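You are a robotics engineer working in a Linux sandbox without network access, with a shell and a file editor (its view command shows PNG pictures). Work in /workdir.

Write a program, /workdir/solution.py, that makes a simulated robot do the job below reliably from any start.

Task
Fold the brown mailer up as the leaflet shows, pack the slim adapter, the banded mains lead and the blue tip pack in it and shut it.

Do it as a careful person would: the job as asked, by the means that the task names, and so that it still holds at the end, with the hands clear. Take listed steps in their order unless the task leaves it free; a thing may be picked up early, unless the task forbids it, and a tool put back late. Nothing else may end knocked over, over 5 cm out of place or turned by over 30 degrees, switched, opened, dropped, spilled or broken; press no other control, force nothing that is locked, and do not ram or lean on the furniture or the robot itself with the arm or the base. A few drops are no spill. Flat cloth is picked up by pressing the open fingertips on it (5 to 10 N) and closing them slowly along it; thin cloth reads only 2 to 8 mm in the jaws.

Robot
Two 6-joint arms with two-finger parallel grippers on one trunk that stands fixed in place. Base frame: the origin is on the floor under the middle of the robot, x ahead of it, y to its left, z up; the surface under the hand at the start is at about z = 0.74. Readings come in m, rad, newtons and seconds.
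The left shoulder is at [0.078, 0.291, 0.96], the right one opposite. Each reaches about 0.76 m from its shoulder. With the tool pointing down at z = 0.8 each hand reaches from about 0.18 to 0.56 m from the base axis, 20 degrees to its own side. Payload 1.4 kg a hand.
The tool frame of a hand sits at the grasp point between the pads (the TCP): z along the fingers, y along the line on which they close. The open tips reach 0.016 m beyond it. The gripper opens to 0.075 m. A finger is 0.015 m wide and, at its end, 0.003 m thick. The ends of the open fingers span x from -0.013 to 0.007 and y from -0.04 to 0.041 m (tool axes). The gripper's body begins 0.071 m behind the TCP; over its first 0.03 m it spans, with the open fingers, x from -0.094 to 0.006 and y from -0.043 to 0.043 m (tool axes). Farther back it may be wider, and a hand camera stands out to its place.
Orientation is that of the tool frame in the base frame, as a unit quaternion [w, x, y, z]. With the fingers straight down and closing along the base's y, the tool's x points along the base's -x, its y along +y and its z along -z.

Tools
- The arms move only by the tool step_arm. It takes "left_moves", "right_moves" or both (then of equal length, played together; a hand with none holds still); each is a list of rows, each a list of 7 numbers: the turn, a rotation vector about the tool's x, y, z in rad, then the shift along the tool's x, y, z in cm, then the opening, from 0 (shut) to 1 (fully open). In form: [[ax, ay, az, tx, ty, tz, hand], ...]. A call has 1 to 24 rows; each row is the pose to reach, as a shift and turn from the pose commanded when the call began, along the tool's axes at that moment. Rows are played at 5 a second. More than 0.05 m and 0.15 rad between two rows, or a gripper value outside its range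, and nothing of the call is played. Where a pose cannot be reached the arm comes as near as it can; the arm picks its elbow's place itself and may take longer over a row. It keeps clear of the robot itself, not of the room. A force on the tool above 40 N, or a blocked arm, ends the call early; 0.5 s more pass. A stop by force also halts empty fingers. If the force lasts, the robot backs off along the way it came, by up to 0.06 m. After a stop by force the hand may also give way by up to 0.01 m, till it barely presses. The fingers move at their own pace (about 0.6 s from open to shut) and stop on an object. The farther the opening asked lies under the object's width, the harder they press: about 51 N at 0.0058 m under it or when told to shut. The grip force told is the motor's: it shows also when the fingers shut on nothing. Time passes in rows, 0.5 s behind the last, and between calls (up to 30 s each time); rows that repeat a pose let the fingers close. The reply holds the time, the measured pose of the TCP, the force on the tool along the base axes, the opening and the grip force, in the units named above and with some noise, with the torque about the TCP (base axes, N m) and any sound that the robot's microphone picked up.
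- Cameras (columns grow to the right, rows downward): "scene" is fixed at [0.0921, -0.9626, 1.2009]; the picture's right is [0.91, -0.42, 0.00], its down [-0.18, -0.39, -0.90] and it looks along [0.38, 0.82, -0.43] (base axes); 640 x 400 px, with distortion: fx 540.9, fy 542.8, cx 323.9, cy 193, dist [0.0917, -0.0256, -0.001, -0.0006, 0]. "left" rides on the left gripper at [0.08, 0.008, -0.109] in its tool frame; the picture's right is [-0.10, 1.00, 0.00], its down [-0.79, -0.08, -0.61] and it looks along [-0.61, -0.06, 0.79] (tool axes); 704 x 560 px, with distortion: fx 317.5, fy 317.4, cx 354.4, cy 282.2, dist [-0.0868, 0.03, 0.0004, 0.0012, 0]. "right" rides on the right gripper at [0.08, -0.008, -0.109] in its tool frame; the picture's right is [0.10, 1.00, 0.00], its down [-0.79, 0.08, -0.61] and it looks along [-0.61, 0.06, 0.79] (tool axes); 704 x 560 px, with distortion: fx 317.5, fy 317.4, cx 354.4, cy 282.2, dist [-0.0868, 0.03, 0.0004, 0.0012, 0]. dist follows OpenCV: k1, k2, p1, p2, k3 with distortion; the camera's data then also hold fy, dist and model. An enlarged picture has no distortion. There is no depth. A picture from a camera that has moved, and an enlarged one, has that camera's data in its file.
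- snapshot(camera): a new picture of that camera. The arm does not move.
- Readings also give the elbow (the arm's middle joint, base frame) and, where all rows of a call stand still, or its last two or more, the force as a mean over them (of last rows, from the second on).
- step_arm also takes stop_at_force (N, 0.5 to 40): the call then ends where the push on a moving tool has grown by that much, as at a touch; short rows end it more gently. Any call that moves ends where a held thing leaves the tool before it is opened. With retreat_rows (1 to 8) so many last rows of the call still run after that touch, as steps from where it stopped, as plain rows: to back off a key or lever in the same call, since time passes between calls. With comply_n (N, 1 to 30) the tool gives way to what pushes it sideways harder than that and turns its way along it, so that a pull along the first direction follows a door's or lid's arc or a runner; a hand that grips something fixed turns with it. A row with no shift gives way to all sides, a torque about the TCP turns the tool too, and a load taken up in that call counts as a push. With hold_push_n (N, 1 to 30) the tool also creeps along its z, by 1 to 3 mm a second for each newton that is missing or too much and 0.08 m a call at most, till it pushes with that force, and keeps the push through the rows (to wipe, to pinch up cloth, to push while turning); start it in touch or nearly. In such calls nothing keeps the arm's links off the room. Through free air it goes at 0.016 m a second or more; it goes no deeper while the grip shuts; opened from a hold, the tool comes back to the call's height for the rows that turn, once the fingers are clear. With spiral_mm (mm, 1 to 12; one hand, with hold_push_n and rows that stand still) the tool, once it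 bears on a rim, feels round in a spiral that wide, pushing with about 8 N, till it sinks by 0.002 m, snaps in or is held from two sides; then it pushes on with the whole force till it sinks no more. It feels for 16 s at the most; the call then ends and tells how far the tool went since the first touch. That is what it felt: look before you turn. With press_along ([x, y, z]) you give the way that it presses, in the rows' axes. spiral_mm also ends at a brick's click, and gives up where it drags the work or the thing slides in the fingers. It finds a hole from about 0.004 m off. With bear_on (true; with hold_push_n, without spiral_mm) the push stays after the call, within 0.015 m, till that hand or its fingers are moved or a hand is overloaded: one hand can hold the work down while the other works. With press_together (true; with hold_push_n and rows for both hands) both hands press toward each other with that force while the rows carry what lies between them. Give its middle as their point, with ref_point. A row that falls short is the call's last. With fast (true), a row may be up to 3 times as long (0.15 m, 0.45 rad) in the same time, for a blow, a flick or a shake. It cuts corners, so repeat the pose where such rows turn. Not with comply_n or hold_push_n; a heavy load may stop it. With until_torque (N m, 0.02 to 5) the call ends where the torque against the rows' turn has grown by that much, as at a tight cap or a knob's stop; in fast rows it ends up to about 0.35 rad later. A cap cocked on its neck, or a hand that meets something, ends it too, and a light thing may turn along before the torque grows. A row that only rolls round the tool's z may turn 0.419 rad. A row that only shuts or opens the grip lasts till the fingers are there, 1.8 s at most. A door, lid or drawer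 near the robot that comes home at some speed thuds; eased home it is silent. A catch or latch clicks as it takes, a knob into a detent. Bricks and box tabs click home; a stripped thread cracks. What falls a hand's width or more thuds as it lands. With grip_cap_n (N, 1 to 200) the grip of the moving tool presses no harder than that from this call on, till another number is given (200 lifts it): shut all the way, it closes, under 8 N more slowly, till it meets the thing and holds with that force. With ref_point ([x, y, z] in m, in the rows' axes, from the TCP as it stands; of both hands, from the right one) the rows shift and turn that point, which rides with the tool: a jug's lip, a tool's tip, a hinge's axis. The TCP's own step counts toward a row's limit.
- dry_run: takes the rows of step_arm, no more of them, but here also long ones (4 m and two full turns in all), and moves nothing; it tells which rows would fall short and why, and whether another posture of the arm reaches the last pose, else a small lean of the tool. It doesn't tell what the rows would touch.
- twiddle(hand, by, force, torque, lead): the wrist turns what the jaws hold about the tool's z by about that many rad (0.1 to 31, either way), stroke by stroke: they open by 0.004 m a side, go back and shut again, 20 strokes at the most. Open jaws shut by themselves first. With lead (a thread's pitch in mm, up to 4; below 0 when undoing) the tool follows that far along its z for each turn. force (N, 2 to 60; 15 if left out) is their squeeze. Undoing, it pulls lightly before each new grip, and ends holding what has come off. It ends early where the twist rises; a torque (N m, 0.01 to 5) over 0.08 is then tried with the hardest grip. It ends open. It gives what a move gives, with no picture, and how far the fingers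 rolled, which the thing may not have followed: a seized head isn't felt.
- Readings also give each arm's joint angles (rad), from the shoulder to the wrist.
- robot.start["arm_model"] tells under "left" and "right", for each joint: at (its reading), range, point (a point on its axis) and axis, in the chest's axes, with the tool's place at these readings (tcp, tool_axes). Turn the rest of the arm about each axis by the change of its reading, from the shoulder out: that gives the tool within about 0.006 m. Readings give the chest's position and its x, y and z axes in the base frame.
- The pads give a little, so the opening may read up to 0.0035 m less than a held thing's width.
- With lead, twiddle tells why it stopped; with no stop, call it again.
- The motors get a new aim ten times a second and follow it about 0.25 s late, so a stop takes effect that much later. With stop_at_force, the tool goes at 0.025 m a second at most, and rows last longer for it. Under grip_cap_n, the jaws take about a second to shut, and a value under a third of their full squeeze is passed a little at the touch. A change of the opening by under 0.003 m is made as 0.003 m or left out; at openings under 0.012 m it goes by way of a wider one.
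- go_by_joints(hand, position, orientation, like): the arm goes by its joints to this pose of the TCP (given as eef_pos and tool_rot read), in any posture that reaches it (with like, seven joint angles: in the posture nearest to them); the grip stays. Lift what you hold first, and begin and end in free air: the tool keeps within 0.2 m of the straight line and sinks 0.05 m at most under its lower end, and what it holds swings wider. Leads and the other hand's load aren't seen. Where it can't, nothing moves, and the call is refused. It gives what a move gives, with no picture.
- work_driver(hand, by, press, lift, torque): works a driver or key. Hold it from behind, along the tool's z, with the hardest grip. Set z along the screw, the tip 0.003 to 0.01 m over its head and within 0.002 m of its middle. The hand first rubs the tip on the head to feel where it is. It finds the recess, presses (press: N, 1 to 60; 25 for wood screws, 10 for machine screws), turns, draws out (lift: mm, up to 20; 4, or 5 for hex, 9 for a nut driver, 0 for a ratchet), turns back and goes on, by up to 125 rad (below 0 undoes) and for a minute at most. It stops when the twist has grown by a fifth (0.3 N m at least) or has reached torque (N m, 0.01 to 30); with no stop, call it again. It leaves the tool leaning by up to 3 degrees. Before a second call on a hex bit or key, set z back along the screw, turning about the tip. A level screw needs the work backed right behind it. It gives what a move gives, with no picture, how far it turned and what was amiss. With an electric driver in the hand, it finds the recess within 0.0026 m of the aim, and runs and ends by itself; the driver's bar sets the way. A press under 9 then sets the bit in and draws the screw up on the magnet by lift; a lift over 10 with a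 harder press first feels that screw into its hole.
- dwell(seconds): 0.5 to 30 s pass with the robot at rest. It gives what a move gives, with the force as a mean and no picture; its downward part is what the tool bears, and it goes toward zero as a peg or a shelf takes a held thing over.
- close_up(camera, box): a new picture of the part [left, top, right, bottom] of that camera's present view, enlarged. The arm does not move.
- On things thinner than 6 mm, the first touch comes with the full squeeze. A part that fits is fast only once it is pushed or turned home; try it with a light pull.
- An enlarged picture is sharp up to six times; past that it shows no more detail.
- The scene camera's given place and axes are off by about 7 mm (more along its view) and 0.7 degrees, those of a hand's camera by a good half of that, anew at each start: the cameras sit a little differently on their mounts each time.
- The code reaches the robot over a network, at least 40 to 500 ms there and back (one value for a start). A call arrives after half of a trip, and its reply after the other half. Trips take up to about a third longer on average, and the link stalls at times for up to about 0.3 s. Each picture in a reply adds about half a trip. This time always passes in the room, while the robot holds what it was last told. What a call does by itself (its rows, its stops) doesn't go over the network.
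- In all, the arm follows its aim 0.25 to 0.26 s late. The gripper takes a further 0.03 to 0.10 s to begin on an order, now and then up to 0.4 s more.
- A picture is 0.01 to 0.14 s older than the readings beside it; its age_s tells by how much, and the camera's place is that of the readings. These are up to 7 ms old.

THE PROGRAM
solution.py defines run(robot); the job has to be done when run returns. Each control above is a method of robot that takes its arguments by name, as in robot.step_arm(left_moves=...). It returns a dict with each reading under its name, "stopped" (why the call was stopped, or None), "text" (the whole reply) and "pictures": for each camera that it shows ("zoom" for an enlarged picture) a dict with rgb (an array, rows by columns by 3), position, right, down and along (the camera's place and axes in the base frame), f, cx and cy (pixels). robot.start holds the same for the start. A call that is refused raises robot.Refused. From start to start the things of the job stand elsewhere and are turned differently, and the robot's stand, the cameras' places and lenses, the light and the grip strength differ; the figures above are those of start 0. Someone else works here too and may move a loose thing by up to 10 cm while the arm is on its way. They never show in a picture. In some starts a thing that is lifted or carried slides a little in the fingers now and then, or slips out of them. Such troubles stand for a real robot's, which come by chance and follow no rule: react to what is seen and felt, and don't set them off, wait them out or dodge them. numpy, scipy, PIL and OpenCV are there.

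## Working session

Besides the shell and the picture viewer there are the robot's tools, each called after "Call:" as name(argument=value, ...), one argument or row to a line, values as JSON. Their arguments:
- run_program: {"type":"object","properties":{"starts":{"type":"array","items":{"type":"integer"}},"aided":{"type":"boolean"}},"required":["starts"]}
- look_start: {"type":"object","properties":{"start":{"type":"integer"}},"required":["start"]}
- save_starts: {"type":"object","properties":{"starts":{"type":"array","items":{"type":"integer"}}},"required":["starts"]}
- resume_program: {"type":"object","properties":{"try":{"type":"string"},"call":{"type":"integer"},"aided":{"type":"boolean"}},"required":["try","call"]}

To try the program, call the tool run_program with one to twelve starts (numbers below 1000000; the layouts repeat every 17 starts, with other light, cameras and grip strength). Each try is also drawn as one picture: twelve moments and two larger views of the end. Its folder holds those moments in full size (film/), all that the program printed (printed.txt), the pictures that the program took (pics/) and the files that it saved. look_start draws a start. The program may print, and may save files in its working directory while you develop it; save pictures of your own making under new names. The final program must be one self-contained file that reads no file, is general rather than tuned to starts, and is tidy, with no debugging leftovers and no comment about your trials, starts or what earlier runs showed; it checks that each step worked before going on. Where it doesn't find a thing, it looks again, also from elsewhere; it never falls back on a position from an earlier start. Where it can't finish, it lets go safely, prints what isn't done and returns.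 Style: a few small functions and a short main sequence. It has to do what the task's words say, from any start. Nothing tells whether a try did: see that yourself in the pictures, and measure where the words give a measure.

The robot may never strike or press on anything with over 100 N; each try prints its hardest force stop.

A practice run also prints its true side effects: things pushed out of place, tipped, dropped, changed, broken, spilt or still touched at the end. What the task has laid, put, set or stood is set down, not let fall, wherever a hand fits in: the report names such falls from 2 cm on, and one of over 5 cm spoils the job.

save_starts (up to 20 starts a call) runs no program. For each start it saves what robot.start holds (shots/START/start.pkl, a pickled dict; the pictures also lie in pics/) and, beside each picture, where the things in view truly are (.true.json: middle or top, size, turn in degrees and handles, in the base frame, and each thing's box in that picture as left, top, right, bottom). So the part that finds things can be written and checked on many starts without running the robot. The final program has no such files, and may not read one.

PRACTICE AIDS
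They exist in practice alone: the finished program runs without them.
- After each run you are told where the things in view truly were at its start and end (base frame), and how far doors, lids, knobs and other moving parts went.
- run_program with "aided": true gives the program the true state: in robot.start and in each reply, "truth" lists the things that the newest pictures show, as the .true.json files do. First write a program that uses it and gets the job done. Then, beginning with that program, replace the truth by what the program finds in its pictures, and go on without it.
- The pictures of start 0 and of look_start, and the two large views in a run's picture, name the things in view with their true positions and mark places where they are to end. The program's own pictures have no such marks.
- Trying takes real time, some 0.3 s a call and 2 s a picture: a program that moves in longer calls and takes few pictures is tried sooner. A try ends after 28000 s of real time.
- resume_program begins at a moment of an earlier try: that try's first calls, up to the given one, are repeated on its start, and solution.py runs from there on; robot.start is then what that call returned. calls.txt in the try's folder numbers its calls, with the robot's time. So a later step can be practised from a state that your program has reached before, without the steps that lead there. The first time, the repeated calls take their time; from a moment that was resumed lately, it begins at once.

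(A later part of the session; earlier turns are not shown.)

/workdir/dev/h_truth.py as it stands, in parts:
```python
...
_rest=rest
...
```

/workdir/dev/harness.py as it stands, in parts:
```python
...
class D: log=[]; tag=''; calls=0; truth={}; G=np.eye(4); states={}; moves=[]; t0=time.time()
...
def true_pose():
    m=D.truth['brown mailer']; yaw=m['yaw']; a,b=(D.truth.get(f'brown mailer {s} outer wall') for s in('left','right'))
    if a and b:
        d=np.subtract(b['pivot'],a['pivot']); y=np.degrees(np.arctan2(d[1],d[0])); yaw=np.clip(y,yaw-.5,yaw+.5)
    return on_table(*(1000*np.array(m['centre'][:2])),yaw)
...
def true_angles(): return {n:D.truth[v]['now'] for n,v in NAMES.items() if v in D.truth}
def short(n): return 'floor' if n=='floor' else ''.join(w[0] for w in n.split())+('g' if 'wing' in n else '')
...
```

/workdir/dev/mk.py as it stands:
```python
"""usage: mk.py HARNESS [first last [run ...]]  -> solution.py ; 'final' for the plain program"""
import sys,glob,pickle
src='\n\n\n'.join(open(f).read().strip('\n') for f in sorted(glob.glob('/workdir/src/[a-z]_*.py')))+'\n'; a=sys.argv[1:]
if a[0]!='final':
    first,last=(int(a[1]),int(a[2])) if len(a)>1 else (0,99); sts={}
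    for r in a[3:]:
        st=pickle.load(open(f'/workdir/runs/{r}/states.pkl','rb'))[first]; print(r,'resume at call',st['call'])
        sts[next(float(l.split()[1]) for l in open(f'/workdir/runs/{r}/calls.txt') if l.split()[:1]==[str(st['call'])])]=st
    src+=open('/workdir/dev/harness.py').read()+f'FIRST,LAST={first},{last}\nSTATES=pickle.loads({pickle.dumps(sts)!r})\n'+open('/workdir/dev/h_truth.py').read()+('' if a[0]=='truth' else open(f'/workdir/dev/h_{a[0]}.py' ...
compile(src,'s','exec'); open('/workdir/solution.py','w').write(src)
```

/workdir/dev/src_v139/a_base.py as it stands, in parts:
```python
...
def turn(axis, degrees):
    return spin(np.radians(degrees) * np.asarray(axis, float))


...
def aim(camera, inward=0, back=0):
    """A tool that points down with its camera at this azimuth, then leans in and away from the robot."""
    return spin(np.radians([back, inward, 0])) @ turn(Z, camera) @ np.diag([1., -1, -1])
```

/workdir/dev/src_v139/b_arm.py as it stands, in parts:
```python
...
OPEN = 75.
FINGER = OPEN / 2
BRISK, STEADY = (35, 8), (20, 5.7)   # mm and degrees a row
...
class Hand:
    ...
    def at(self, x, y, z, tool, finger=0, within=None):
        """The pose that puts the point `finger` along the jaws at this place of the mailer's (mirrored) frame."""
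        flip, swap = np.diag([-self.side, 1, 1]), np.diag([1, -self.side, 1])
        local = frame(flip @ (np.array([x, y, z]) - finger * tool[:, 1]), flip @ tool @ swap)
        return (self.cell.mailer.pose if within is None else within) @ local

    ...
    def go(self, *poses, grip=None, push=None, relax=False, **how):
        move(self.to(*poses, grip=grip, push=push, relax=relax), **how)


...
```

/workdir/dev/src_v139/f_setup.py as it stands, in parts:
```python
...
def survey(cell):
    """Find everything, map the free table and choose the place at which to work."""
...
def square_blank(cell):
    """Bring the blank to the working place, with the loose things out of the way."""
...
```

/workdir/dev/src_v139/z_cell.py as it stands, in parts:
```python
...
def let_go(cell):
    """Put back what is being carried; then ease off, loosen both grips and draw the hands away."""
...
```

```bash
cd /workdir; cat > dev/h_exp.py <<'E'

def trial(hand, edge, inward, tool, panel, t0, rows, gap, weight=16, squeeze=5.5, ahead=0):
    c=hand.cell; c.mailer.pose=D.G@true_pose()
    inward = np.array([*inward, 0.])
    finger = FINGER * np.sign(tool[:, 1] @ inward)
    x, y = edge + (OPEN - gap) * inward[:2]
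    def stand(z, tilt):
        return hand.at(x, y, z, turn(np.cross(Z, inward), tilt) @ tool, finger)
    force = ahead * inward - weight * Z
    hand.go(stand(50, -3), stand(22, -3), grip=OPEN, pace=BRISK, hold=0)
    hand.go(stand(0, -3), pace=6)
    hand.go(stand(0,t0),push=np.r_[force, np.cross(finger * tool[:, 1], force)], least=3, hold=0)
    finger *= .85
    hand.go(stand(0, 3), grip=0, squeeze=squeeze, least=rows, hold=0); w0=hand.width
    hand.go(stand(0, 13), pace=(20, 3.4)); s=f'{w0:.0f}/{hand.width:.0f}/{true_angles().get(panel,-99):.0f}'
    hand.go(grip=OPEN, push=0, least=2, hold=0)
    hand.go(stand(25, 13), stand(70, 0), pace=BRISK, hold=0)
    return s
def fold_mailer(c):
    survey(c); square_blank(c); _rest(*c.hands); D.depth=1
    for h,name,a,k in [(h,f'{h.name} {n}',a,{}) for h in (c.right,c.left) for n,a in (('inner wall',((244.3, 0), (-1, 0), aim(-90, 0, 10))),('back ear',((162, 90), (-1, 0), aim(-90, 0, 26))))]+[(c.right,'front',((60, -132), (0, 1), aim(0, 8, 0)),dict(weight=20, squeeze=8.5, ahead=3))]:
        out=[]
        for t0,rows,gap in (-3,12,6),(-5,16,6),(-7,20,6),(-3,12,9),(-5,16,9),(-7,20,9):
            D.tag=f'x.{name}{t0}'
            try: out.append(trial(h,*a,name,t0,rows,gap,**k))
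            except Trouble as t: out.append('T'); let_go(c)
            _rest(h)
        D.notes.append(short(name)+' '+' '.join(out))
    raise Stop
E
python3 dev/mk.py exp 0 7
```

```text
(no output)
```

Call:
run_program(
  starts=[51,26,31,32,3,18,30,39,16],
  aided=true,
)

```text
start 51: the program ran to its end; ended at 637 s after 337 calls; force stops 0; side effects: none; picture: runs/142_start51/film.png
truly, at the start (base frame, m): brown mailer middle [0.366, -0.027, 0.741], turned -78.0 degrees; slim adapter middle [0.411, 0.278, 0.753], turned -7.0 degrees; brown mailer inside top [0.37, -0.026, 0.743], turned -78.0 degrees; banded mains lead middle [0.544, 0.354, 0.749], turned -165.0 degrees; blue tip pack middle [0.369, -0.336, 0.749], turned -59.0 degrees; brown mailer right outer wall middle [0.395, -0.161, 0.741], turned to 0.0 degrees (shut 90.0, open 0.0); brown mailer right wall top middle [0.403, -0.197, 0.741], turned to 0.0 degrees (shut 90.0, open 0.0); brown mailer right front ear middle [0.299, -0.173, 0.741], turned to -0.0 degrees (shut 90.0, open 0.0); brown mailer right inner wall middle [0.411, -0.233, 0.741], turned to 0.0 degrees (shut 90.0, open 0.0); brown mailer left inner wall middle [0.321, 0.18, 0.741], turned to 0.0 degrees (shut 90.0, open 0.0); brown mailer left wall top middle [0.328, 0.144, 0.741], turned to 0.0 degrees (shut 90.0, open 0.0); brown mailer right back ear middle [0.488, -0.132, 0.741], turned to 0.0 degrees (shut 90.0, open 0.0); brown mailer left outer wall middle [0.336, 0.108, 0.741], turned to 0.0 degrees (shut 90.0, open 0.0); brown mailer front wall middle [0.27, -0.047, 0.741], turned to 0.0 degrees (shut 90.0, open 0.0); brown mailer left back ear middle [0.433, 0.12, 0.741], turned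 to 0.0 degrees (shut 90.0, open 0.0); brown mailer back wall middle [0.462, -0.006, 0.741], turned to -0.0 degrees (shut 90.0, open 0.0)
truly, at the end (base frame, m): brown mailer middle [0.375, 0.041, 0.742], turned -89.0 degrees; slim adapter middle [0.345, 0.492, 0.753], turned -28.0 degrees; brown mailer inside top [0.379, 0.041, 0.743], turned -89.0 degrees; banded mains lead middle [0.544, 0.354, 0.749], turned -165.0 degrees; blue tip pack middle [0.387, -0.54, 0.749], turned -88.0 degrees; brown mailer right wall top middle [0.376, -0.134, 0.742], turned to -0.6 degrees (shut 90.0, open 0.0); brown mailer right inner wall middle [0.376, -0.171, 0.742], turned to 1.0 degrees (shut 90.0, open 0.0); brown mailer right outer wall middle [0.376, -0.097, 0.742], turned to 0.1 degrees (shut 90.0, open 0.0); brown mailer right front ear middle [0.279, -0.089, 0.744], turned to 0.0 degrees (shut 90.0, open 0.0); brown mailer left wall top middle [0.373, 0.216, 0.742], turned to -0.8 degrees (shut 90.0, open 0.0); brown mailer left inner wall middle [0.373, 0.252, 0.743], turned to 2.2 degrees (shut 90.0, open 0.0); brown mailer left outer wall middle [0.373, 0.178, 0.742], turned to 0.2 degrees (shut 90.0, open 0.0); brown mailer left front ear middle [0.277, 0.169, 0.744], turned to 0.0 degrees (shut 90.0, open 0.0); brown mailer right back ear middle [0.472, -0.087, 0.744], turned to 4.4 degrees (shut 90.0, open 0.0); brown mailer left back ear middle [0.47, 0.17, 0.744], turned to 5.2 degrees (shut 90.0, open 0.0); brown mailer front wall middle [0.277, 0.04, 0.744], turned to 5.0 degrees (shut 90.0, open 0.0)
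truly, parts that move: brown mailer right outer wall turns from 90 (shut) to 0 (open) degrees: 0 at the start, -0.1 to 0.2 on the way, 0.1 at the end; brown mailer right wall top turns from 90 (shut) to 0 (open) degrees: 0 at the start, -0.9 to 5.3 on the way, -0.6 at the end; brown mailer right front ear turns from 90 (shut) to 0 (open) degrees: -0 at the start, -0 to 0.1 on the way, 0 at the end; brown mailer right inner wall turns from 90 (shut) to 0 (open) degrees: 0 at the start, -0.4 to 16.1 on the way, 1 at the end; brown mailer left inner wall turns from 90 (shut) to 0 (open) degrees: 0 at the start, 0 to 16.7 on the way, 2.2 at the end; brown mailer left wall top turns from 90 (shut) to 0 (open) degrees: 0 at the start, -1.3 to 1.4 on the way, -0.8 at the end; brown mailer right back ear turns from 90 (shut) to 0 (open) degrees: 0 at the start, 0 to 20.1 on the way, 4.4 at the end; brown mailer left outer wall turns from 90 (shut) to 0 (open) degrees: 0 at the start, -0.1 to 0.2 on the way, 0.2 at the end
cal 0.7 | set adapter 29 180,-25,15,0 ok off 3,4,180 tilt0 | set pack 45 180,0,15,0 ok off 1,-1,180 tilt0 | drag -71,29,-10 | cal 0.7 | drag -14,-1,-1 | cal 0.9
station 372,40 at 372,38,-91 gauge -7,-8,-2 [8, 10, 10]
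riw 68/68/11 57/56/15 57/57/16 66/66/13 54/39/1 30/1/1 | rbe 66/63/17 63/59/18 57/57/17 61/60/18 60/57/20 55/55/16 | liw 64/64/15 64/64/15 59/59/16 61/61/16 62/62/16 55/55/17 | lbe 66/62/17 58/55/20 58/57/21 63/62/21 58/57/22 51/51/17 | f 34/1/0 68/68/18 66/66/22 65/65/20 66/65/22 64/64/22
t 637 calls 337 real 885

start 26: the program ran to its end; ended at 569 s after 313 calls; force stops 1, the hardest at 40 N; side effects: none; picture: runs/142_start26/film.png
truly, at the start (base frame, m): brown mailer middle [0.352, -0.076, 0.741], turned -104.0 degrees; slim adapter middle [0.37, 0.348, 0.753], turned -65.0 degrees; brown mailer inside top [0.356, -0.077, 0.743], turned -104.0 degrees; banded mains lead middle [0.645, 0.092, 0.749], turned 14.0 degrees; blue tip pack middle [0.432, -0.449, 0.749], turned -12.0 degrees; brown mailer right outer wall middle [0.319, -0.21, 0.741], turned to 0.0 degrees (shut 90.0, open 0.0); brown mailer right back ear middle [0.415, -0.225, 0.741], turned to 0.0 degrees (shut 90.0, open 0.0); brown mailer right wall top middle [0.31, -0.246, 0.741], turned to 0.0 degrees (shut 90.0, open 0.0); brown mailer back wall middle [0.447, -0.1, 0.741], turned to -0.0 degrees (shut 90.0, open 0.0); brown mailer right front ear middle [0.227, -0.178, 0.741], turned to -0.0 degrees (shut 90.0, open 0.0); brown mailer right inner wall middle [0.301, -0.282, 0.741], turned to 0.0 degrees (shut 90.0, open 0.0); brown mailer front wall middle [0.257, -0.053, 0.741], turned to 0.0 degrees (shut 90.0, open 0.0); brown mailer right lid wing middle [0.514, -0.237, 0.741], turned to 0.0 degrees (shut 90.0, open 0.0); brown mailer left front ear middle [0.289, 0.072, 0.741], turned to -0.0 degrees (shut 90.0, open 0.0); brown mailer lid middle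 [0.541, -0.123, 0.741], turned to -0.0 degrees (shut 90.0, open 0.0); brown mailer left outer wall middle [0.385, 0.057, 0.741], turned to 0.0 degrees (shut 90.0, open 0.0)
truly, at the end (base frame, m): brown mailer middle [0.379, -0.006, 0.742], turned -92.0 degrees; slim adapter middle [0.562, 0.27, 0.753], turned -60.0 degrees; brown mailer inside top [0.383, -0.006, 0.743], turned -92.0 degrees; banded mains lead middle [0.351, 0.432, 0.749], turned -31.0 degrees; blue tip pack middle [0.432, -0.449, 0.749], turned -12.0 degrees; brown mailer right wall top middle [0.372, -0.181, 0.742], turned to -0.8 degrees (shut 90.0, open 0.0); brown mailer right inner wall middle [0.371, -0.218, 0.743], turned to 2.3 degrees (shut 90.0, open 0.0); brown mailer right outer wall middle [0.374, -0.144, 0.742], turned to 0.1 degrees (shut 90.0, open 0.0); brown mailer right front ear middle [0.277, -0.131, 0.742], turned to 0.2 degrees (shut 90.0, open 0.0); brown mailer left wall top middle [0.386, 0.169, 0.742], turned to -0.6 degrees (shut 90.0, open 0.0); brown mailer left inner wall middle [0.387, 0.205, 0.743], turned to 2.0 degrees (shut 90.0, open 0.0); brown mailer left outer wall middle [0.385, 0.131, 0.742], turned to 0.2 degrees (shut 90.0, open 0.0); brown mailer left front ear middle [0.288, 0.126, 0.742], turned to 0.1 degrees (shut 90.0, open 0.0); brown mailer right back ear middle [0.471, -0.139, 0.744], turned to 4.6 degrees (shut 90.0, open 0.0); brown mailer left back ear middle [0.481, 0.119, 0.744], turned to 4.6 degrees (shut 90.0, open 0.0); brown mailer front wall middle [0.281, -0.002, 0.742], turned to 0.1 degrees (shut 90.0, open 0.0)
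truly, parts that move: brown mailer right outer wall turns from 90 (shut) to 0 (open) degrees: 0 at the start, -0.1 to 0.3 on the way, 0.1 at the end; brown mailer right back ear turns from 90 (shut) to 0 (open) degrees: 0 at the start, 0 to 20.9 on the way, 4.6 at the end; brown mailer right wall top turns from 90 (shut) to 0 (open) degrees: 0 at the start, -1.4 to 0.7 on the way, -0.8 at the end; brown mailer back wall turns from 90 (shut) to 0 (open) degrees: -0 at the start, -0.2 to 0.2 on the way, -0.1 at the end; brown mailer right front ear turns from 90 (shut) to 0 (open) degrees: -0 at the start, -0 to 0.2 on the way, 0.2 at the end; brown mailer right inner wall turns from 90 (shut) to 0 (open) degrees: 0 at the start, 0 to 16.7 on the way, 2.3 at the end; brown mailer front wall turns from 90 (shut) to 0 (open) degrees: 0 at the start, 0 to 14.9 on the way, 0.1 at the end; brown mailer right lid wing turns from 90 (shut) to 0 (open) degrees: 0 at the start, 0 to 0.2 on the way, 0.2 at the end
cal 0.5 | set adapter 29 180,-25,15,0 ok off -7,4,180 tilt0 | set lead 45 0,-25,35,0 ok off 1,-7,-1 tilt0 | drag -81,10,14 | cal 0.6
station 385,0 at 388,-8,-92 gauge 5,0,0 [8, 10]
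riw 62/62/16 59/59/16 58/58/17 59/58/16 58/58/16 57/57/16 | STOP 124 4 (right hand): the force on the tool passed its limit  | rbe T 63/63/18 58/58/20 58/58/18 60/57/21 54/54/18 | liw 69/65/13 60/60/16 58/58/16 66/65/15 62/62/16 57/57/16 | lbe 64/64/18 58/58/19 58/57/20 64/64/20 57/57/21 56/56/17 | f 63/31/0 38/13/0 40/17/0 60/60/15 60/37/0 61/37/0
t 569 calls 313 real 817

start 31: the program ran to its end; ended at 657 s after 314 calls; force stops 1, the hardest at 40 N; side effects: none; picture: runs/142_start31/film.png
truly, at the start (base frame, m): brown mailer middle [0.412, 0.002, 0.741], turned -98.0 degrees; slim adapter middle [0.333, 0.317, 0.753], turned -158.0 degrees; brown mailer inside top [0.416, 0.001, 0.743], turned -98.0 degrees; banded mains lead middle [0.585, 0.225, 0.749], turned 165.0 degrees; blue tip pack middle [0.345, -0.379, 0.749], turned 79.0 degrees; brown mailer right front ear middle [0.299, -0.113, 0.741], turned to -0.0 degrees (shut 90.0, open 0.0); brown mailer front wall middle [0.315, 0.015, 0.741], turned to 0.0 degrees (shut 90.0, open 0.0); brown mailer right outer wall middle [0.394, -0.135, 0.741], turned to 0.0 degrees (shut 90.0, open 0.0); brown mailer left front ear middle [0.333, 0.142, 0.741], turned to -0.0 degrees (shut 90.0, open 0.0); brown mailer right wall top middle [0.389, -0.172, 0.741], turned to 0.0 degrees (shut 90.0, open 0.0); brown mailer right inner wall middle [0.384, -0.208, 0.741], turned to 0.0 degrees (shut 90.0, open 0.0); brown mailer left outer wall middle [0.43, 0.138, 0.741], turned to 0.0 degrees (shut 90.0, open 0.0); brown mailer left wall top middle [0.436, 0.175, 0.741], turned to 0.0 degrees (shut 90.0, open 0.0); brown mailer left inner wall middle [0.44, 0.211, 0.741], turned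 to 0.0 degrees (shut 90.0, open 0.0); brown mailer right back ear middle [0.491, -0.139, 0.741], turned to 0.0 degrees (shut 90.0, open 0.0); brown mailer back wall middle [0.509, -0.012, 0.741], turned to -0.0 degrees (shut 90.0, open 0.0)
truly, at the end (base frame, m): brown mailer middle [0.358, 0.047, 0.742], turned -95.0 degrees; slim adapter middle [0.288, 0.398, 0.753], turned -91.0 degrees; brown mailer inside top [0.362, 0.047, 0.743], turned -95.0 degrees; banded mains lead middle [0.271, 0.528, 0.749], turned -178.0 degrees; blue tip pack middle [0.345, -0.379, 0.749], turned 79.0 degrees; brown mailer right inner wall middle [0.341, -0.164, 0.743], turned to 3.2 degrees (shut 90.0, open 0.0); brown mailer right wall top middle [0.344, -0.127, 0.742], turned to -0.6 degrees (shut 90.0, open 0.0); brown mailer right outer wall middle [0.347, -0.09, 0.742], turned to 0.1 degrees (shut 90.0, open 0.0); brown mailer left wall top middle [0.373, 0.222, 0.742], turned to -0.7 degrees (shut 90.0, open 0.0); brown mailer left outer wall middle [0.37, 0.184, 0.742], turned to 0.1 degrees (shut 90.0, open 0.0); brown mailer left inner wall middle [0.376, 0.258, 0.743], turned to 2.8 degrees (shut 90.0, open 0.0); brown mailer left front ear middle [0.273, 0.184, 0.742], turned to 0.1 degrees (shut 90.0, open 0.0); brown mailer right front ear middle [0.252, -0.073, 0.742], turned to 0.4 degrees (shut 90.0, open 0.0); brown mailer right back ear middle [0.444, -0.089, 0.744], turned to 5.2 degrees (shut 90.0, open 0.0); brown mailer left back ear middle [0.465, 0.168, 0.745], turned to 6.7 degrees (shut 90.0, open 0.0); brown mailer front wall middle [0.261, 0.055, 0.742], turned to 0.1 degrees (shut 90.0, open 0.0)
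truly, parts that move: brown mailer right front ear turns from 90 (shut) to 0 (open) degrees: -0 at the start, -0 to 0.4 on the way, 0.4 at the end; brown mailer front wall turns from 90 (shut) to 0 (open) degrees: 0 at the start, 0 to 6.1 on the way, 0.1 at the end; brown mailer right outer wall turns from 90 (shut) to 0 (open) degrees: 0 at the start, -0.1 to 0.2 on the way, 0.1 at the end; brown mailer left front ear turns from 90 (shut) to 0 (open) degrees: -0 at the start, -0 to 0.1 on the way, 0.1 at the end; brown mailer right wall top turns from 90 (shut) to 0 (open) degrees: 0 at the start, -1.5 to 5 on the way, -0.6 at the end; brown mailer right inner wall turns from 90 (shut) to 0 (open) degrees: 0 at the start, -0.4 to 17 on the way, 3.2 at the end; brown mailer left outer wall turns from 90 (shut) to 0 (open) degrees: 0 at the start, -0.1 to 0.2 on the way, 0.1 at the end; brown mailer left wall top turns from 90 (shut) to 0 (open) degrees: 0 at the start, -1.2 to 4.4 on the way, -0.7 at the end
cal 0.5 | set adapter 29 0,0,15,0 ok off -7,-2,179 tilt0 | set lead 45 180,-25,15,0 ok off -1,5,2 tilt0 | drag -32,-38,8 | cal 0.7
station 372,40 at 380,44,-91 gauge -10,11,1 [8, 10]
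riw 67/67/12 58/57/17 55/55/16 66/62/17 63/63/16 56/56/16 | STOP 165 3 (right hand): the force on the tool passed its limit  | rbe 66/66/18 63/63/20 49/48/20 63/63/21 60/60/22 T | liw 67/66/13 62/62/16 60/60/16 67/64/16 64/64/17 60/60/16 | lbe 67/61/16 64/64/20 60/57/22 64/63/22 60/60/23 60/54/25 | f 61/47/0 60/43/0 56/40/0 34/0/0 60/47/0 32/3/0
t 657 calls 314 real 891

start 32: the program ran to its end; ended at 637 s after 355 calls; force stops 2, the hardest at 40 N; side effects: none; picture: runs/142_start32/film.png
truly, at the start (base frame, m): brown mailer middle [0.364, 0.13, 0.741], turned -119.0 degrees; slim adapter middle [0.307, 0.48, 0.753], turned -176.0 degrees; brown mailer inside top [0.367, 0.128, 0.743], turned -119.0 degrees; banded mains lead middle [0.466, 0.464, 0.749], turned 108.0 degrees; blue tip pack middle [0.368, -0.137, 0.749], turned 19.0 degrees; brown mailer right outer wall middle [0.297, 0.009, 0.741], turned to 0.0 degrees (shut 90.0, open 0.0); brown mailer right front ear middle [0.217, 0.064, 0.741], turned to -0.0 degrees (shut 90.0, open 0.0); brown mailer right wall top middle [0.279, -0.023, 0.741], turned to 0.0 degrees (shut 90.0, open 0.0); brown mailer right inner wall middle [0.261, -0.056, 0.741], turned to 0.0 degrees (shut 90.0, open 0.0); brown mailer front wall middle [0.278, 0.177, 0.741], turned to 0.0 degrees (shut 90.0, open 0.0); brown mailer right back ear middle [0.386, -0.03, 0.741], turned to 0.0 degrees (shut 90.0, open 0.0); brown mailer back wall middle [0.45, 0.082, 0.741], turned to -0.0 degrees (shut 90.0, open 0.0); brown mailer left front ear middle [0.341, 0.289, 0.741], turned to -0.0 degrees (shut 90.0, open 0.0); brown mailer right lid wing middle [0.478, -0.067, 0.741], turned to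 0.0 degrees (shut 90.0, open 0.0); brown mailer left outer wall middle [0.43, 0.25, 0.741], turned to 0.0 degrees (shut 90.0, open 0.0); brown mailer left wall top middle [0.448, 0.283, 0.741], turned to 0.0 degrees (shut 90.0, open 0.0)
truly, at the end (base frame, m): brown mailer middle [0.356, 0.088, 0.742], turned -93.0 degrees; slim adapter middle [0.304, 0.53, 0.753], turned -91.0 degrees; brown mailer inside top [0.36, 0.088, 0.743], turned -93.0 degrees; banded mains lead middle [0.539, 0.37, 0.749], turned -33.0 degrees; blue tip pack middle [0.384, -0.374, 0.749], turned 1.0 degrees; brown mailer right inner wall middle [0.345, -0.123, 0.742], turned to 1.7 degrees (shut 90.0, open 0.0); brown mailer right wall top middle [0.347, -0.087, 0.742], turned to -0.8 degrees (shut 90.0, open 0.0); brown mailer left wall top middle [0.364, 0.263, 0.742], turned to -0.8 degrees (shut 90.0, open 0.0); brown mailer right outer wall middle [0.349, -0.049, 0.742], turned to 0.1 degrees (shut 90.0, open 0.0); brown mailer left front ear middle [0.265, 0.221, 0.742], turned to 0.2 degrees (shut 90.0, open 0.0); brown mailer left outer wall middle [0.362, 0.225, 0.742], turned to 0.1 degrees (shut 90.0, open 0.0); brown mailer left inner wall middle [0.366, 0.299, 0.743], turned to 2.7 degrees (shut 90.0, open 0.0); brown mailer right front ear middle [0.253, -0.036, 0.742], turned to 0.4 degrees (shut 90.0, open 0.0); brown mailer right back ear middle [0.446, -0.045, 0.743], turned to 3.7 degrees (shut 90.0, open 0.0); brown mailer left back ear middle [0.458, 0.212, 0.744], turned to 5.3 degrees (shut 90.0, open 0.0); brown mailer front wall middle [0.258, 0.093, 0.742], turned to 0.1 degrees (shut 90.0, open 0.0)
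truly, parts that move: brown mailer right outer wall turns from 90 (shut) to 0 (open) degrees: 0 at the start, -0.1 to 0.3 on the way, 0.1 at the end; brown mailer right front ear turns from 90 (shut) to 0 (open) degrees: -0 at the start, -0 to 0.4 on the way, 0.4 at the end; brown mailer right wall top turns from 90 (shut) to 0 (open) degrees: 0 at the start, -1.3 to 5.1 on the way, -0.8 at the end; brown mailer right inner wall turns from 90 (shut) to 0 (open) degrees: 0 at the start, -0.5 to 16.3 on the way, 1.7 at the end; brown mailer front wall turns from 90 (shut) to 0 (open) degrees: 0 at the start, 0 to 15.2 on the way, 0.1 at the end; brown mailer right back ear turns from 90 (shut) to 0 (open) degrees: 0 at the start, -0.1 to 19 on the way, 3.7 at the end; brown mailer back wall turns from 90 (shut) to 0 (open) degrees: -0 at the start, -0.2 to 0.2 on the way, -0.2 at the end; brown mailer left front ear turns from 90 (shut) to 0 (open) degrees: -0 at the start, -0 to 0.2 on the way, 0.2 at the end
cal 0.4 | set adapter 29 0,-25,15,0 ok off -3,1,179 tilt0 | set lead 45 0,-25,15,0 ok off -4,-6,-3 tilt0 | set pack 61 0,0,15,0 ok off -4,1,1 tilt0 | drag 46,23,29 | cal 0.6 | drag 10,3,5 | cal 0.7
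station 365,80 at 368,83,-91 gauge 4,2,0 [8, 10, 10]
riw 68/68/11 58/58/16 57/57/16 64/64/15 60/60/16 38/13/1 | rbe 64/64/18 59/58/18 50/50/18 63/63/19 55/55/17 54/54/17 | liw 62/62/16 59/59/17 59/59/16 61/61/15 57/57/17 56/56/17 | STOP 261 4 (left hand): the force on the tool passed its limit a | lbe T 64/62/18 61/61/20 60/60/18 60/57/21 58/58/22 | STOP 310 4 (right hand): the force on the tool passed its limit  | f T 62/62/15 57/30/0 62/62/14 58/38/0 56/33/0
t 637 calls 355 real 890

start 3: the program ran to its end; ended at 652 s after 335 calls; force stops 0; side effects: none; picture: runs/142_start3/film.png
truly, at the start (base frame, m): brown mailer middle [0.364, 0.133, 0.741], turned -55.0 degrees; slim adapter middle [0.296, 0.535, 0.753], turned -3.0 degrees; brown mailer inside top [0.368, 0.135, 0.743], turned -55.0 degrees; banded mains lead middle [0.319, 0.426, 0.749], turned 30.0 degrees; blue tip pack middle [0.304, -0.165, 0.749], turned 117.0 degrees; brown mailer front wall middle [0.284, 0.077, 0.741], turned to 0.0 degrees (shut 90.0, open 0.0); brown mailer right front ear middle [0.358, -0.028, 0.741], turned to -0.0 degrees (shut 90.0, open 0.0); brown mailer left back ear middle [0.371, 0.294, 0.741], turned to 0.0 degrees (shut 90.0, open 0.0); brown mailer left lid wing middle [0.458, 0.34, 0.741], turned to 0.0 degrees (shut 90.0, open 0.0); brown mailer left inner wall middle [0.244, 0.307, 0.741], turned to 0.0 degrees (shut 90.0, open 0.0); brown mailer left wall top middle [0.265, 0.276, 0.741], turned to 0.0 degrees (shut 90.0, open 0.0); brown mailer left outer wall middle [0.286, 0.246, 0.741], turned to 0.0 degrees (shut 90.0, open 0.0); brown mailer right outer wall middle [0.443, 0.02, 0.741], turned to 0.0 degrees (shut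 90.0, open 0.0); brown mailer left front ear middle [0.212, 0.183, 0.741], turned to -0.0 degrees (shut 90.0, open 0.0); brown mailer right wall top middle [0.464, -0.011, 0.741], turned to 0.0 degrees (shut 90.0, open 0.0); tape measure middle [0.395, 0.625, 0.773], turned -20.0 degrees
truly, at the end (base frame, m): brown mailer middle [0.364, 0.091, 0.742], turned -88.0 degrees; slim adapter middle [0.296, 0.535, 0.753], turned -3.0 degrees; brown mailer inside top [0.368, 0.092, 0.743], turned -88.0 degrees; banded mains lead middle [0.438, 0.498, 0.749], turned -30.0 degrees; blue tip pack middle [0.331, -0.354, 0.749], turned 90.0 degrees; brown mailer right inner wall middle [0.371, -0.12, 0.742], turned to 2.2 degrees (shut 90.0, open 0.0); brown mailer right wall top middle [0.37, -0.083, 0.742], turned to -0.8 degrees (shut 90.0, open 0.0); brown mailer right front ear middle [0.271, -0.04, 0.742], turned to 0.5 degrees (shut 90.0, open 0.0); brown mailer left wall top middle [0.359, 0.266, 0.742], turned to -0.8 degrees (shut 90.0, open 0.0); brown mailer right outer wall middle [0.368, -0.046, 0.742], turned to 0.1 degrees (shut 90.0, open 0.0); brown mailer left outer wall middle [0.36, 0.229, 0.742], turned to 0.1 degrees (shut 90.0, open 0.0); brown mailer left inner wall middle [0.358, 0.303, 0.742], turned to 2.3 degrees (shut 90.0, open 0.0); brown mailer left front ear middle [0.264, 0.217, 0.742], turned to 0.2 degrees (shut 90.0, open 0.0); brown mailer left back ear middle [0.457, 0.223, 0.744], turned to 5.3 degrees (shut 90.0, open 0.0); brown mailer right back ear middle [0.465, -0.034, 0.744], turned to 4.2 degrees (shut 90.0, open 0.0); brown mailer front wall middle [0.266, 0.089, 0.742], turned to 0.1 degrees (shut 90.0, open 0.0)
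truly, parts that move: brown mailer front wall turns from 90 (shut) to 0 (open) degrees: 0 at the start, 0 to 15.2 on the way, 0.1 at the end; brown mailer right front ear turns from 90 (shut) to 0 (open) degrees: -0 at the start, -0 to 0.5 on the way, 0.5 at the end; brown mailer left back ear turns from 90 (shut) to 0 (open) degrees: 0 at the start, -0.1 to 22.2 on the way, 5.3 at the end; brown mailer left lid wing turns from 90 (shut) to 0 (open) degrees: 0 at the start, 0 to 0.2 on the way, 0.2 at the end; brown mailer left inner wall turns from 90 (shut) to 0 (open) degrees: 0 at the start, 0 to 16.5 on the way, 2.3 at the end; brown mailer left wall top turns from 90 (shut) to 0 (open) degrees: 0 at the start, -1.2 to 2.2 on the way, -0.8 at the end; brown mailer left outer wall turns from 90 (shut) to 0 (open) degrees: 0 at the start, -0.1 to 0.2 on the way, 0.1 at the end; brown mailer right outer wall turns from 90 (shut) to 0 (open) degrees: 0 at the start, -0.1 to 0.2 on the way, 0.1 at the end
cal 1.2 | set lead 29 0,0,15,0 ok off -3,-5,1 tilt0 | set pack 45 180,0,15,0 ok off 4,6,1 tilt0 | drag 45,-29,-35 | cal 0.7 | drag 3,-14,-4 | cal 0.7
station 365,80 at 370,81,-89 gauge 5,2,1 [8, 10, 10]
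riw 62/62/15 64/64/16 58/58/16 63/63/15 59/59/16 55/55/16 | rbe 61/60/17 59/58/18 58/58/20 63/62/20 52/52/17 56/56/18 | liw 64/64/16 61/61/16 59/59/16 66/66/15 62/62/15 56/56/16 | lbe 60/55/17 65/62/19 58/58/21 63/63/21 58/57/22 56/56/18 | f 62/62/14 59/59/15 53/28/0 60/60/14 57/57/14 53/31/0
t 652 calls 335 real 890

start 18: the program ran to its end; ended at 610 s after 338 calls; force stops 2, the hardest at 40 N; side effects: none; picture: runs/142_start18/film.png
truly, at the start (base frame, m): brown mailer middle [0.286, -0.053, 0.741], turned -58.0 degrees; slim adapter middle [0.378, 0.418, 0.753], turned -177.0 degrees; brown mailer inside top [0.29, -0.05, 0.743], turned -58.0 degrees; banded mains lead middle [0.322, 0.277, 0.749], turned -10.0 degrees; blue tip pack middle [0.323, -0.346, 0.749], turned -148.0 degrees; brown mailer left lid wing middle [0.389, 0.151, 0.741], turned to 0.0 degrees (shut 90.0, open 0.0); brown mailer front wall middle [0.204, -0.104, 0.741], turned to 0.0 degrees (shut 90.0, open 0.0); brown mailer left back ear middle [0.3, 0.108, 0.741], turned to 0.0 degrees (shut 90.0, open 0.0); brown mailer back wall middle [0.37, 0.0, 0.741], turned to -0.0 degrees (shut 90.0, open 0.0); brown mailer right outer wall middle [0.359, -0.169, 0.741], turned to 0.0 degrees (shut 90.0, open 0.0); brown mailer right front ear middle [0.273, -0.213, 0.741], turned to -0.0 degrees (shut 90.0, open 0.0); brown mailer left outer wall middle [0.213, 0.064, 0.741], turned to 0.0 degrees (shut 90.0, open 0.0); brown mailer left front ear middle [0.136, 0.005, 0.741], turned to -0.0 degrees (shut 90.0, open 0.0); brown mailer right wall top middle [0.379, -0.201, 0.741], turned to 0.0 degrees (shut 90.0, open 0.0); brown mailer right back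 ear middle [0.437, -0.11, 0.741], turned to 0.0 degrees (shut 90.0, open 0.0); brown mailer lid middle [0.451, 0.051, 0.741], turned to -0.0 degrees (shut 90.0, open 0.0)
truly, at the end (base frame, m): brown mailer middle [0.38, 0.078, 0.742], turned -87.0 degrees; slim adapter middle [0.287, 0.439, 0.753], turned -90.0 degrees; brown mailer inside top [0.384, 0.078, 0.743], turned -87.0 degrees; blue tip pack middle [0.323, -0.346, 0.749], turned -148.0 degrees; brown mailer right front ear middle [0.291, -0.056, 0.742], turned to 0.5 degrees (shut 90.0, open 0.0); brown mailer left inner wall middle [0.368, 0.289, 0.743], turned to 3.1 degrees (shut 90.0, open 0.0); brown mailer left wall top middle [0.37, 0.252, 0.742], turned to -0.9 degrees (shut 90.0, open 0.0); brown mailer right wall top middle [0.39, -0.097, 0.742], turned to -0.8 degrees (shut 90.0, open 0.0); brown mailer right inner wall middle [0.392, -0.134, 0.742], turned to 1.8 degrees (shut 90.0, open 0.0); brown mailer left outer wall middle [0.372, 0.215, 0.742], turned to 0.1 degrees (shut 90.0, open 0.0); brown mailer right outer wall middle [0.388, -0.059, 0.742], turned to 0.1 degrees (shut 90.0, open 0.0); brown mailer left front ear middle [0.276, 0.201, 0.742], turned to 0.2 degrees (shut 90.0, open 0.0); brown mailer left back ear middle [0.469, 0.212, 0.745], turned to 6.0 degrees (shut 90.0, open 0.0); brown mailer right back ear middle [0.484, -0.045, 0.745], turned to 6.3 degrees (shut 90.0, open 0.0); brown mailer front wall middle [0.282, 0.072, 0.742], turned to 0.1 degrees (shut 90.0, open 0.0); brown mailer back wall middle [0.478, 0.083, 0.742], turned to -0.1 degrees (shut 90.0, open 0.0)
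truly, parts that move: brown mailer left lid wing turns from 90 (shut) to 0 (open) degrees: 0 at the start, 0 to 0.3 on the way, 0.3 at the end; brown mailer front wall turns from 90 (shut) to 0 (open) degrees: 0 at the start, 0 to 15.3 on the way, 0.1 at the end; brown mailer left back ear turns from 90 (shut) to 0 (open) degrees: 0 at the start, -0.1 to 22.6 on the way, 6 at the end; brown mailer back wall turns from 90 (shut) to 0 (open) degrees: -0 at the start, -0.2 to 0.1 on the way, -0.1 at the end; brown mailer right outer wall turns from 90 (shut) to 0 (open) degrees: 0 at the start, -0.1 to 0.2 on the way, 0.1 at the end; brown mailer right front ear turns from 90 (shut) to 0 (open) degrees: -0 at the start, -0 to 0.5 on the way, 0.5 at the end; brown mailer left outer wall turns from 90 (shut) to 0 (open) degrees: 0 at the start, -0.1 to 0.3 on the way, 0.1 at the end; brown mailer left front ear turns from 90 (shut) to 0 (open) degrees: -0 at the start, -0 to 0.2 on the way, 0.2 at the end
cal 0.5 | set adapter 29 0,-25,15,0 ok off -1,-1,-180 tilt0 | set lead 45 180,25,15,0 ok off 3,2,-180 tilt0 | drag -69,144,-32 | cal 0.6 | drag -11,6,-5 | cal 0.7
station 365,80 at 367,79,-89 gauge -6,-1,0 [8, 10, 10]
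riw 68/68/12 64/64/15 58/58/16 66/64/15 56/56/17 54/33/1 | rbe 67/67/18 62/59/20 59/54/22 62/61/21 56/56/23 58/58/22 | STOP 235 7 (left hand): the force on the tool passed its limit a | liw 67/66/13 66/62/17 58/58/17 59/59/16 54/53/18 T | lbe 61/61/18 58/54/20 63/60/21 63/60/21 63/55/22 58/58/23 | STOP 309 4 (right hand): the force on the tool passed its limit  | f 64/64/15 60/60/15 T 58/58/14 58/58/14 53/18/0
t 610 calls 338 real 862

start 30: the program ran to its end; ended at 660 s after 352 calls; force stops 1, the hardest at 40 N; side effects: none; picture: runs/142_start30/film.png
truly, at the start (base frame, m): brown mailer middle [0.297, -0.024, 0.741], turned -91.0 degrees; slim adapter middle [0.301, 0.319, 0.753], turned 126.0 degrees; brown mailer inside top [0.301, -0.024, 0.743], turned -91.0 degrees; banded mains lead middle [0.508, 0.231, 0.749], turned 143.0 degrees; blue tip pack middle [0.233, -0.379, 0.749], turned -117.0 degrees; brown mailer right outer wall middle [0.295, -0.162, 0.741], turned to 0.0 degrees (shut 90.0, open 0.0); brown mailer right wall top middle [0.295, -0.199, 0.741], turned to 0.0 degrees (shut 90.0, open 0.0); brown mailer left wall top middle [0.299, 0.151, 0.741], turned to 0.0 degrees (shut 90.0, open 0.0); brown mailer left back ear middle [0.395, 0.104, 0.741], turned to 0.0 degrees (shut 90.0, open 0.0); brown mailer left inner wall middle [0.299, 0.187, 0.741], turned to 0.0 degrees (shut 90.0, open 0.0); brown mailer left outer wall middle [0.298, 0.113, 0.741], turned to 0.0 degrees (shut 90.0, open 0.0); brown mailer right back ear middle [0.392, -0.154, 0.741], turned to 0.0 degrees (shut 90.0, open 0.0); brown mailer right inner wall middle [0.295, -0.236, 0.741], turned to 0.0 degrees (shut 90.0, open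 0.0); brown mailer right front ear middle [0.199, -0.152, 0.741], turned to -0.0 degrees (shut 90.0, open 0.0); brown mailer back wall middle [0.395, -0.025, 0.741], turned to -0.0 degrees (shut 90.0, open 0.0); brown mailer left lid wing middle [0.493, 0.091, 0.741], turned to 0.0 degrees (shut 90.0, open 0.0)
truly, at the end (base frame, m): brown mailer middle [0.371, 0.081, 0.742], turned -89.0 degrees; slim adapter middle [0.288, 0.437, 0.753], turned -91.0 degrees; brown mailer inside top [0.375, 0.081, 0.743], turned -89.0 degrees; blue tip pack middle [0.333, -0.372, 0.749], turned -60.0 degrees; brown mailer left wall top middle [0.367, 0.255, 0.742], turned to -0.9 degrees (shut 90.0, open 0.0); brown mailer left inner wall middle [0.367, 0.292, 0.743], turned to 3.0 degrees (shut 90.0, open 0.0); brown mailer right wall top middle [0.374, -0.094, 0.742], turned to -0.9 degrees (shut 90.0, open 0.0); brown mailer right inner wall middle [0.375, -0.131, 0.743], turned to 2.4 degrees (shut 90.0, open 0.0); brown mailer left outer wall middle [0.368, 0.218, 0.742], turned to 0.1 degrees (shut 90.0, open 0.0); brown mailer right front ear middle [0.277, -0.05, 0.742], turned to 0.4 degrees (shut 90.0, open 0.0); brown mailer right outer wall middle [0.374, -0.057, 0.742], turned to 0.1 degrees (shut 90.0, open 0.0); brown mailer left front ear middle [0.272, 0.207, 0.742], turned to 0.3 degrees (shut 90.0, open 0.0); brown mailer left back ear middle [0.465, 0.211, 0.745], turned to 6.5 degrees (shut 90.0, open 0.0); brown mailer right back ear middle [0.47, -0.046, 0.744], turned to 4.3 degrees (shut 90.0, open 0.0); brown mailer front wall middle [0.273, 0.079, 0.742], turned to 0.1 degrees (shut 90.0, open 0.0); brown mailer back wall middle [0.469, 0.082, 0.742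], turned to -0.1 degrees (shut 90.0, open 0.0)
truly, parts that move: brown mailer right outer wall turns from 90 (shut) to 0 (open) degrees: 0 at the start, -0.1 to 0.2 on the way, 0.1 at the end; brown mailer right wall top turns from 90 (shut) to 0 (open) degrees: 0 at the start, -1.5 to 1.5 on the way, -0.9 at the end; brown mailer left wall top turns from 90 (shut) to 0 (open) degrees: 0 at the start, -1.6 to 1.2 on the way, -0.9 at the end; brown mailer left back ear turns from 90 (shut) to 0 (open) degrees: 0 at the start, 0 to 23.3 on the way, 6.5 at the end; brown mailer left inner wall turns from 90 (shut) to 0 (open) degrees: 0 at the start, 0 to 17.5 on the way, 3 at the end; brown mailer left outer wall turns from 90 (shut) to 0 (open) degrees: 0 at the start, -0.1 to 0.3 on the way, 0.1 at the end; brown mailer right back ear turns from 90 (shut) to 0 (open) degrees: 0 at the start, -0.1 to 19.1 on the way, 4.3 at the end; brown mailer right inner wall turns from 90 (shut) to 0 (open) degrees: 0 at the start, 0 to 16.6 on the way, 2.4 at the end
cal 0.6 | set adapter 29 180,0,15,0 ok off 1,3,-1 tilt0 | set lead 45 180,-25,15,0 ok off 1,0,4 tilt0 | set pack 61 270,0,-15,0 ok off 2,-2,-180 tilt0 | drag -104,74,0 | cal 0.8 | drag -14,0,-1 | cal 0.8
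station 365,80 at 367,76,-90 gauge -6,0,0 [8, 10, 10]
riw 64/64/15 58/58/16 55/55/16 58/56/17 60/60/16 53/39/2 | rbe 67/64/18 62/61/19 48/47/17 63/60/19 58/57/18 53/53/16 | liw 64/64/15 62/62/16 56/56/18 58/56/17 62/62/16 57/57/17 | lbe 66/65/18 66/62/19 54/54/22 64/63/20 63/60/23 58/57/23 | STOP 347 4 (right hand): the force on the tool passed its limit  | f 63/63/15 60/60/15 56/37/0 61/61/14 58/53/0 T
t 660 calls 352 real 913

start 39: the program ran to its end; ended at 765 s after 408 calls; force stops 1, the hardest at 40 N; side effects: none; picture: runs/142_start39/film.png
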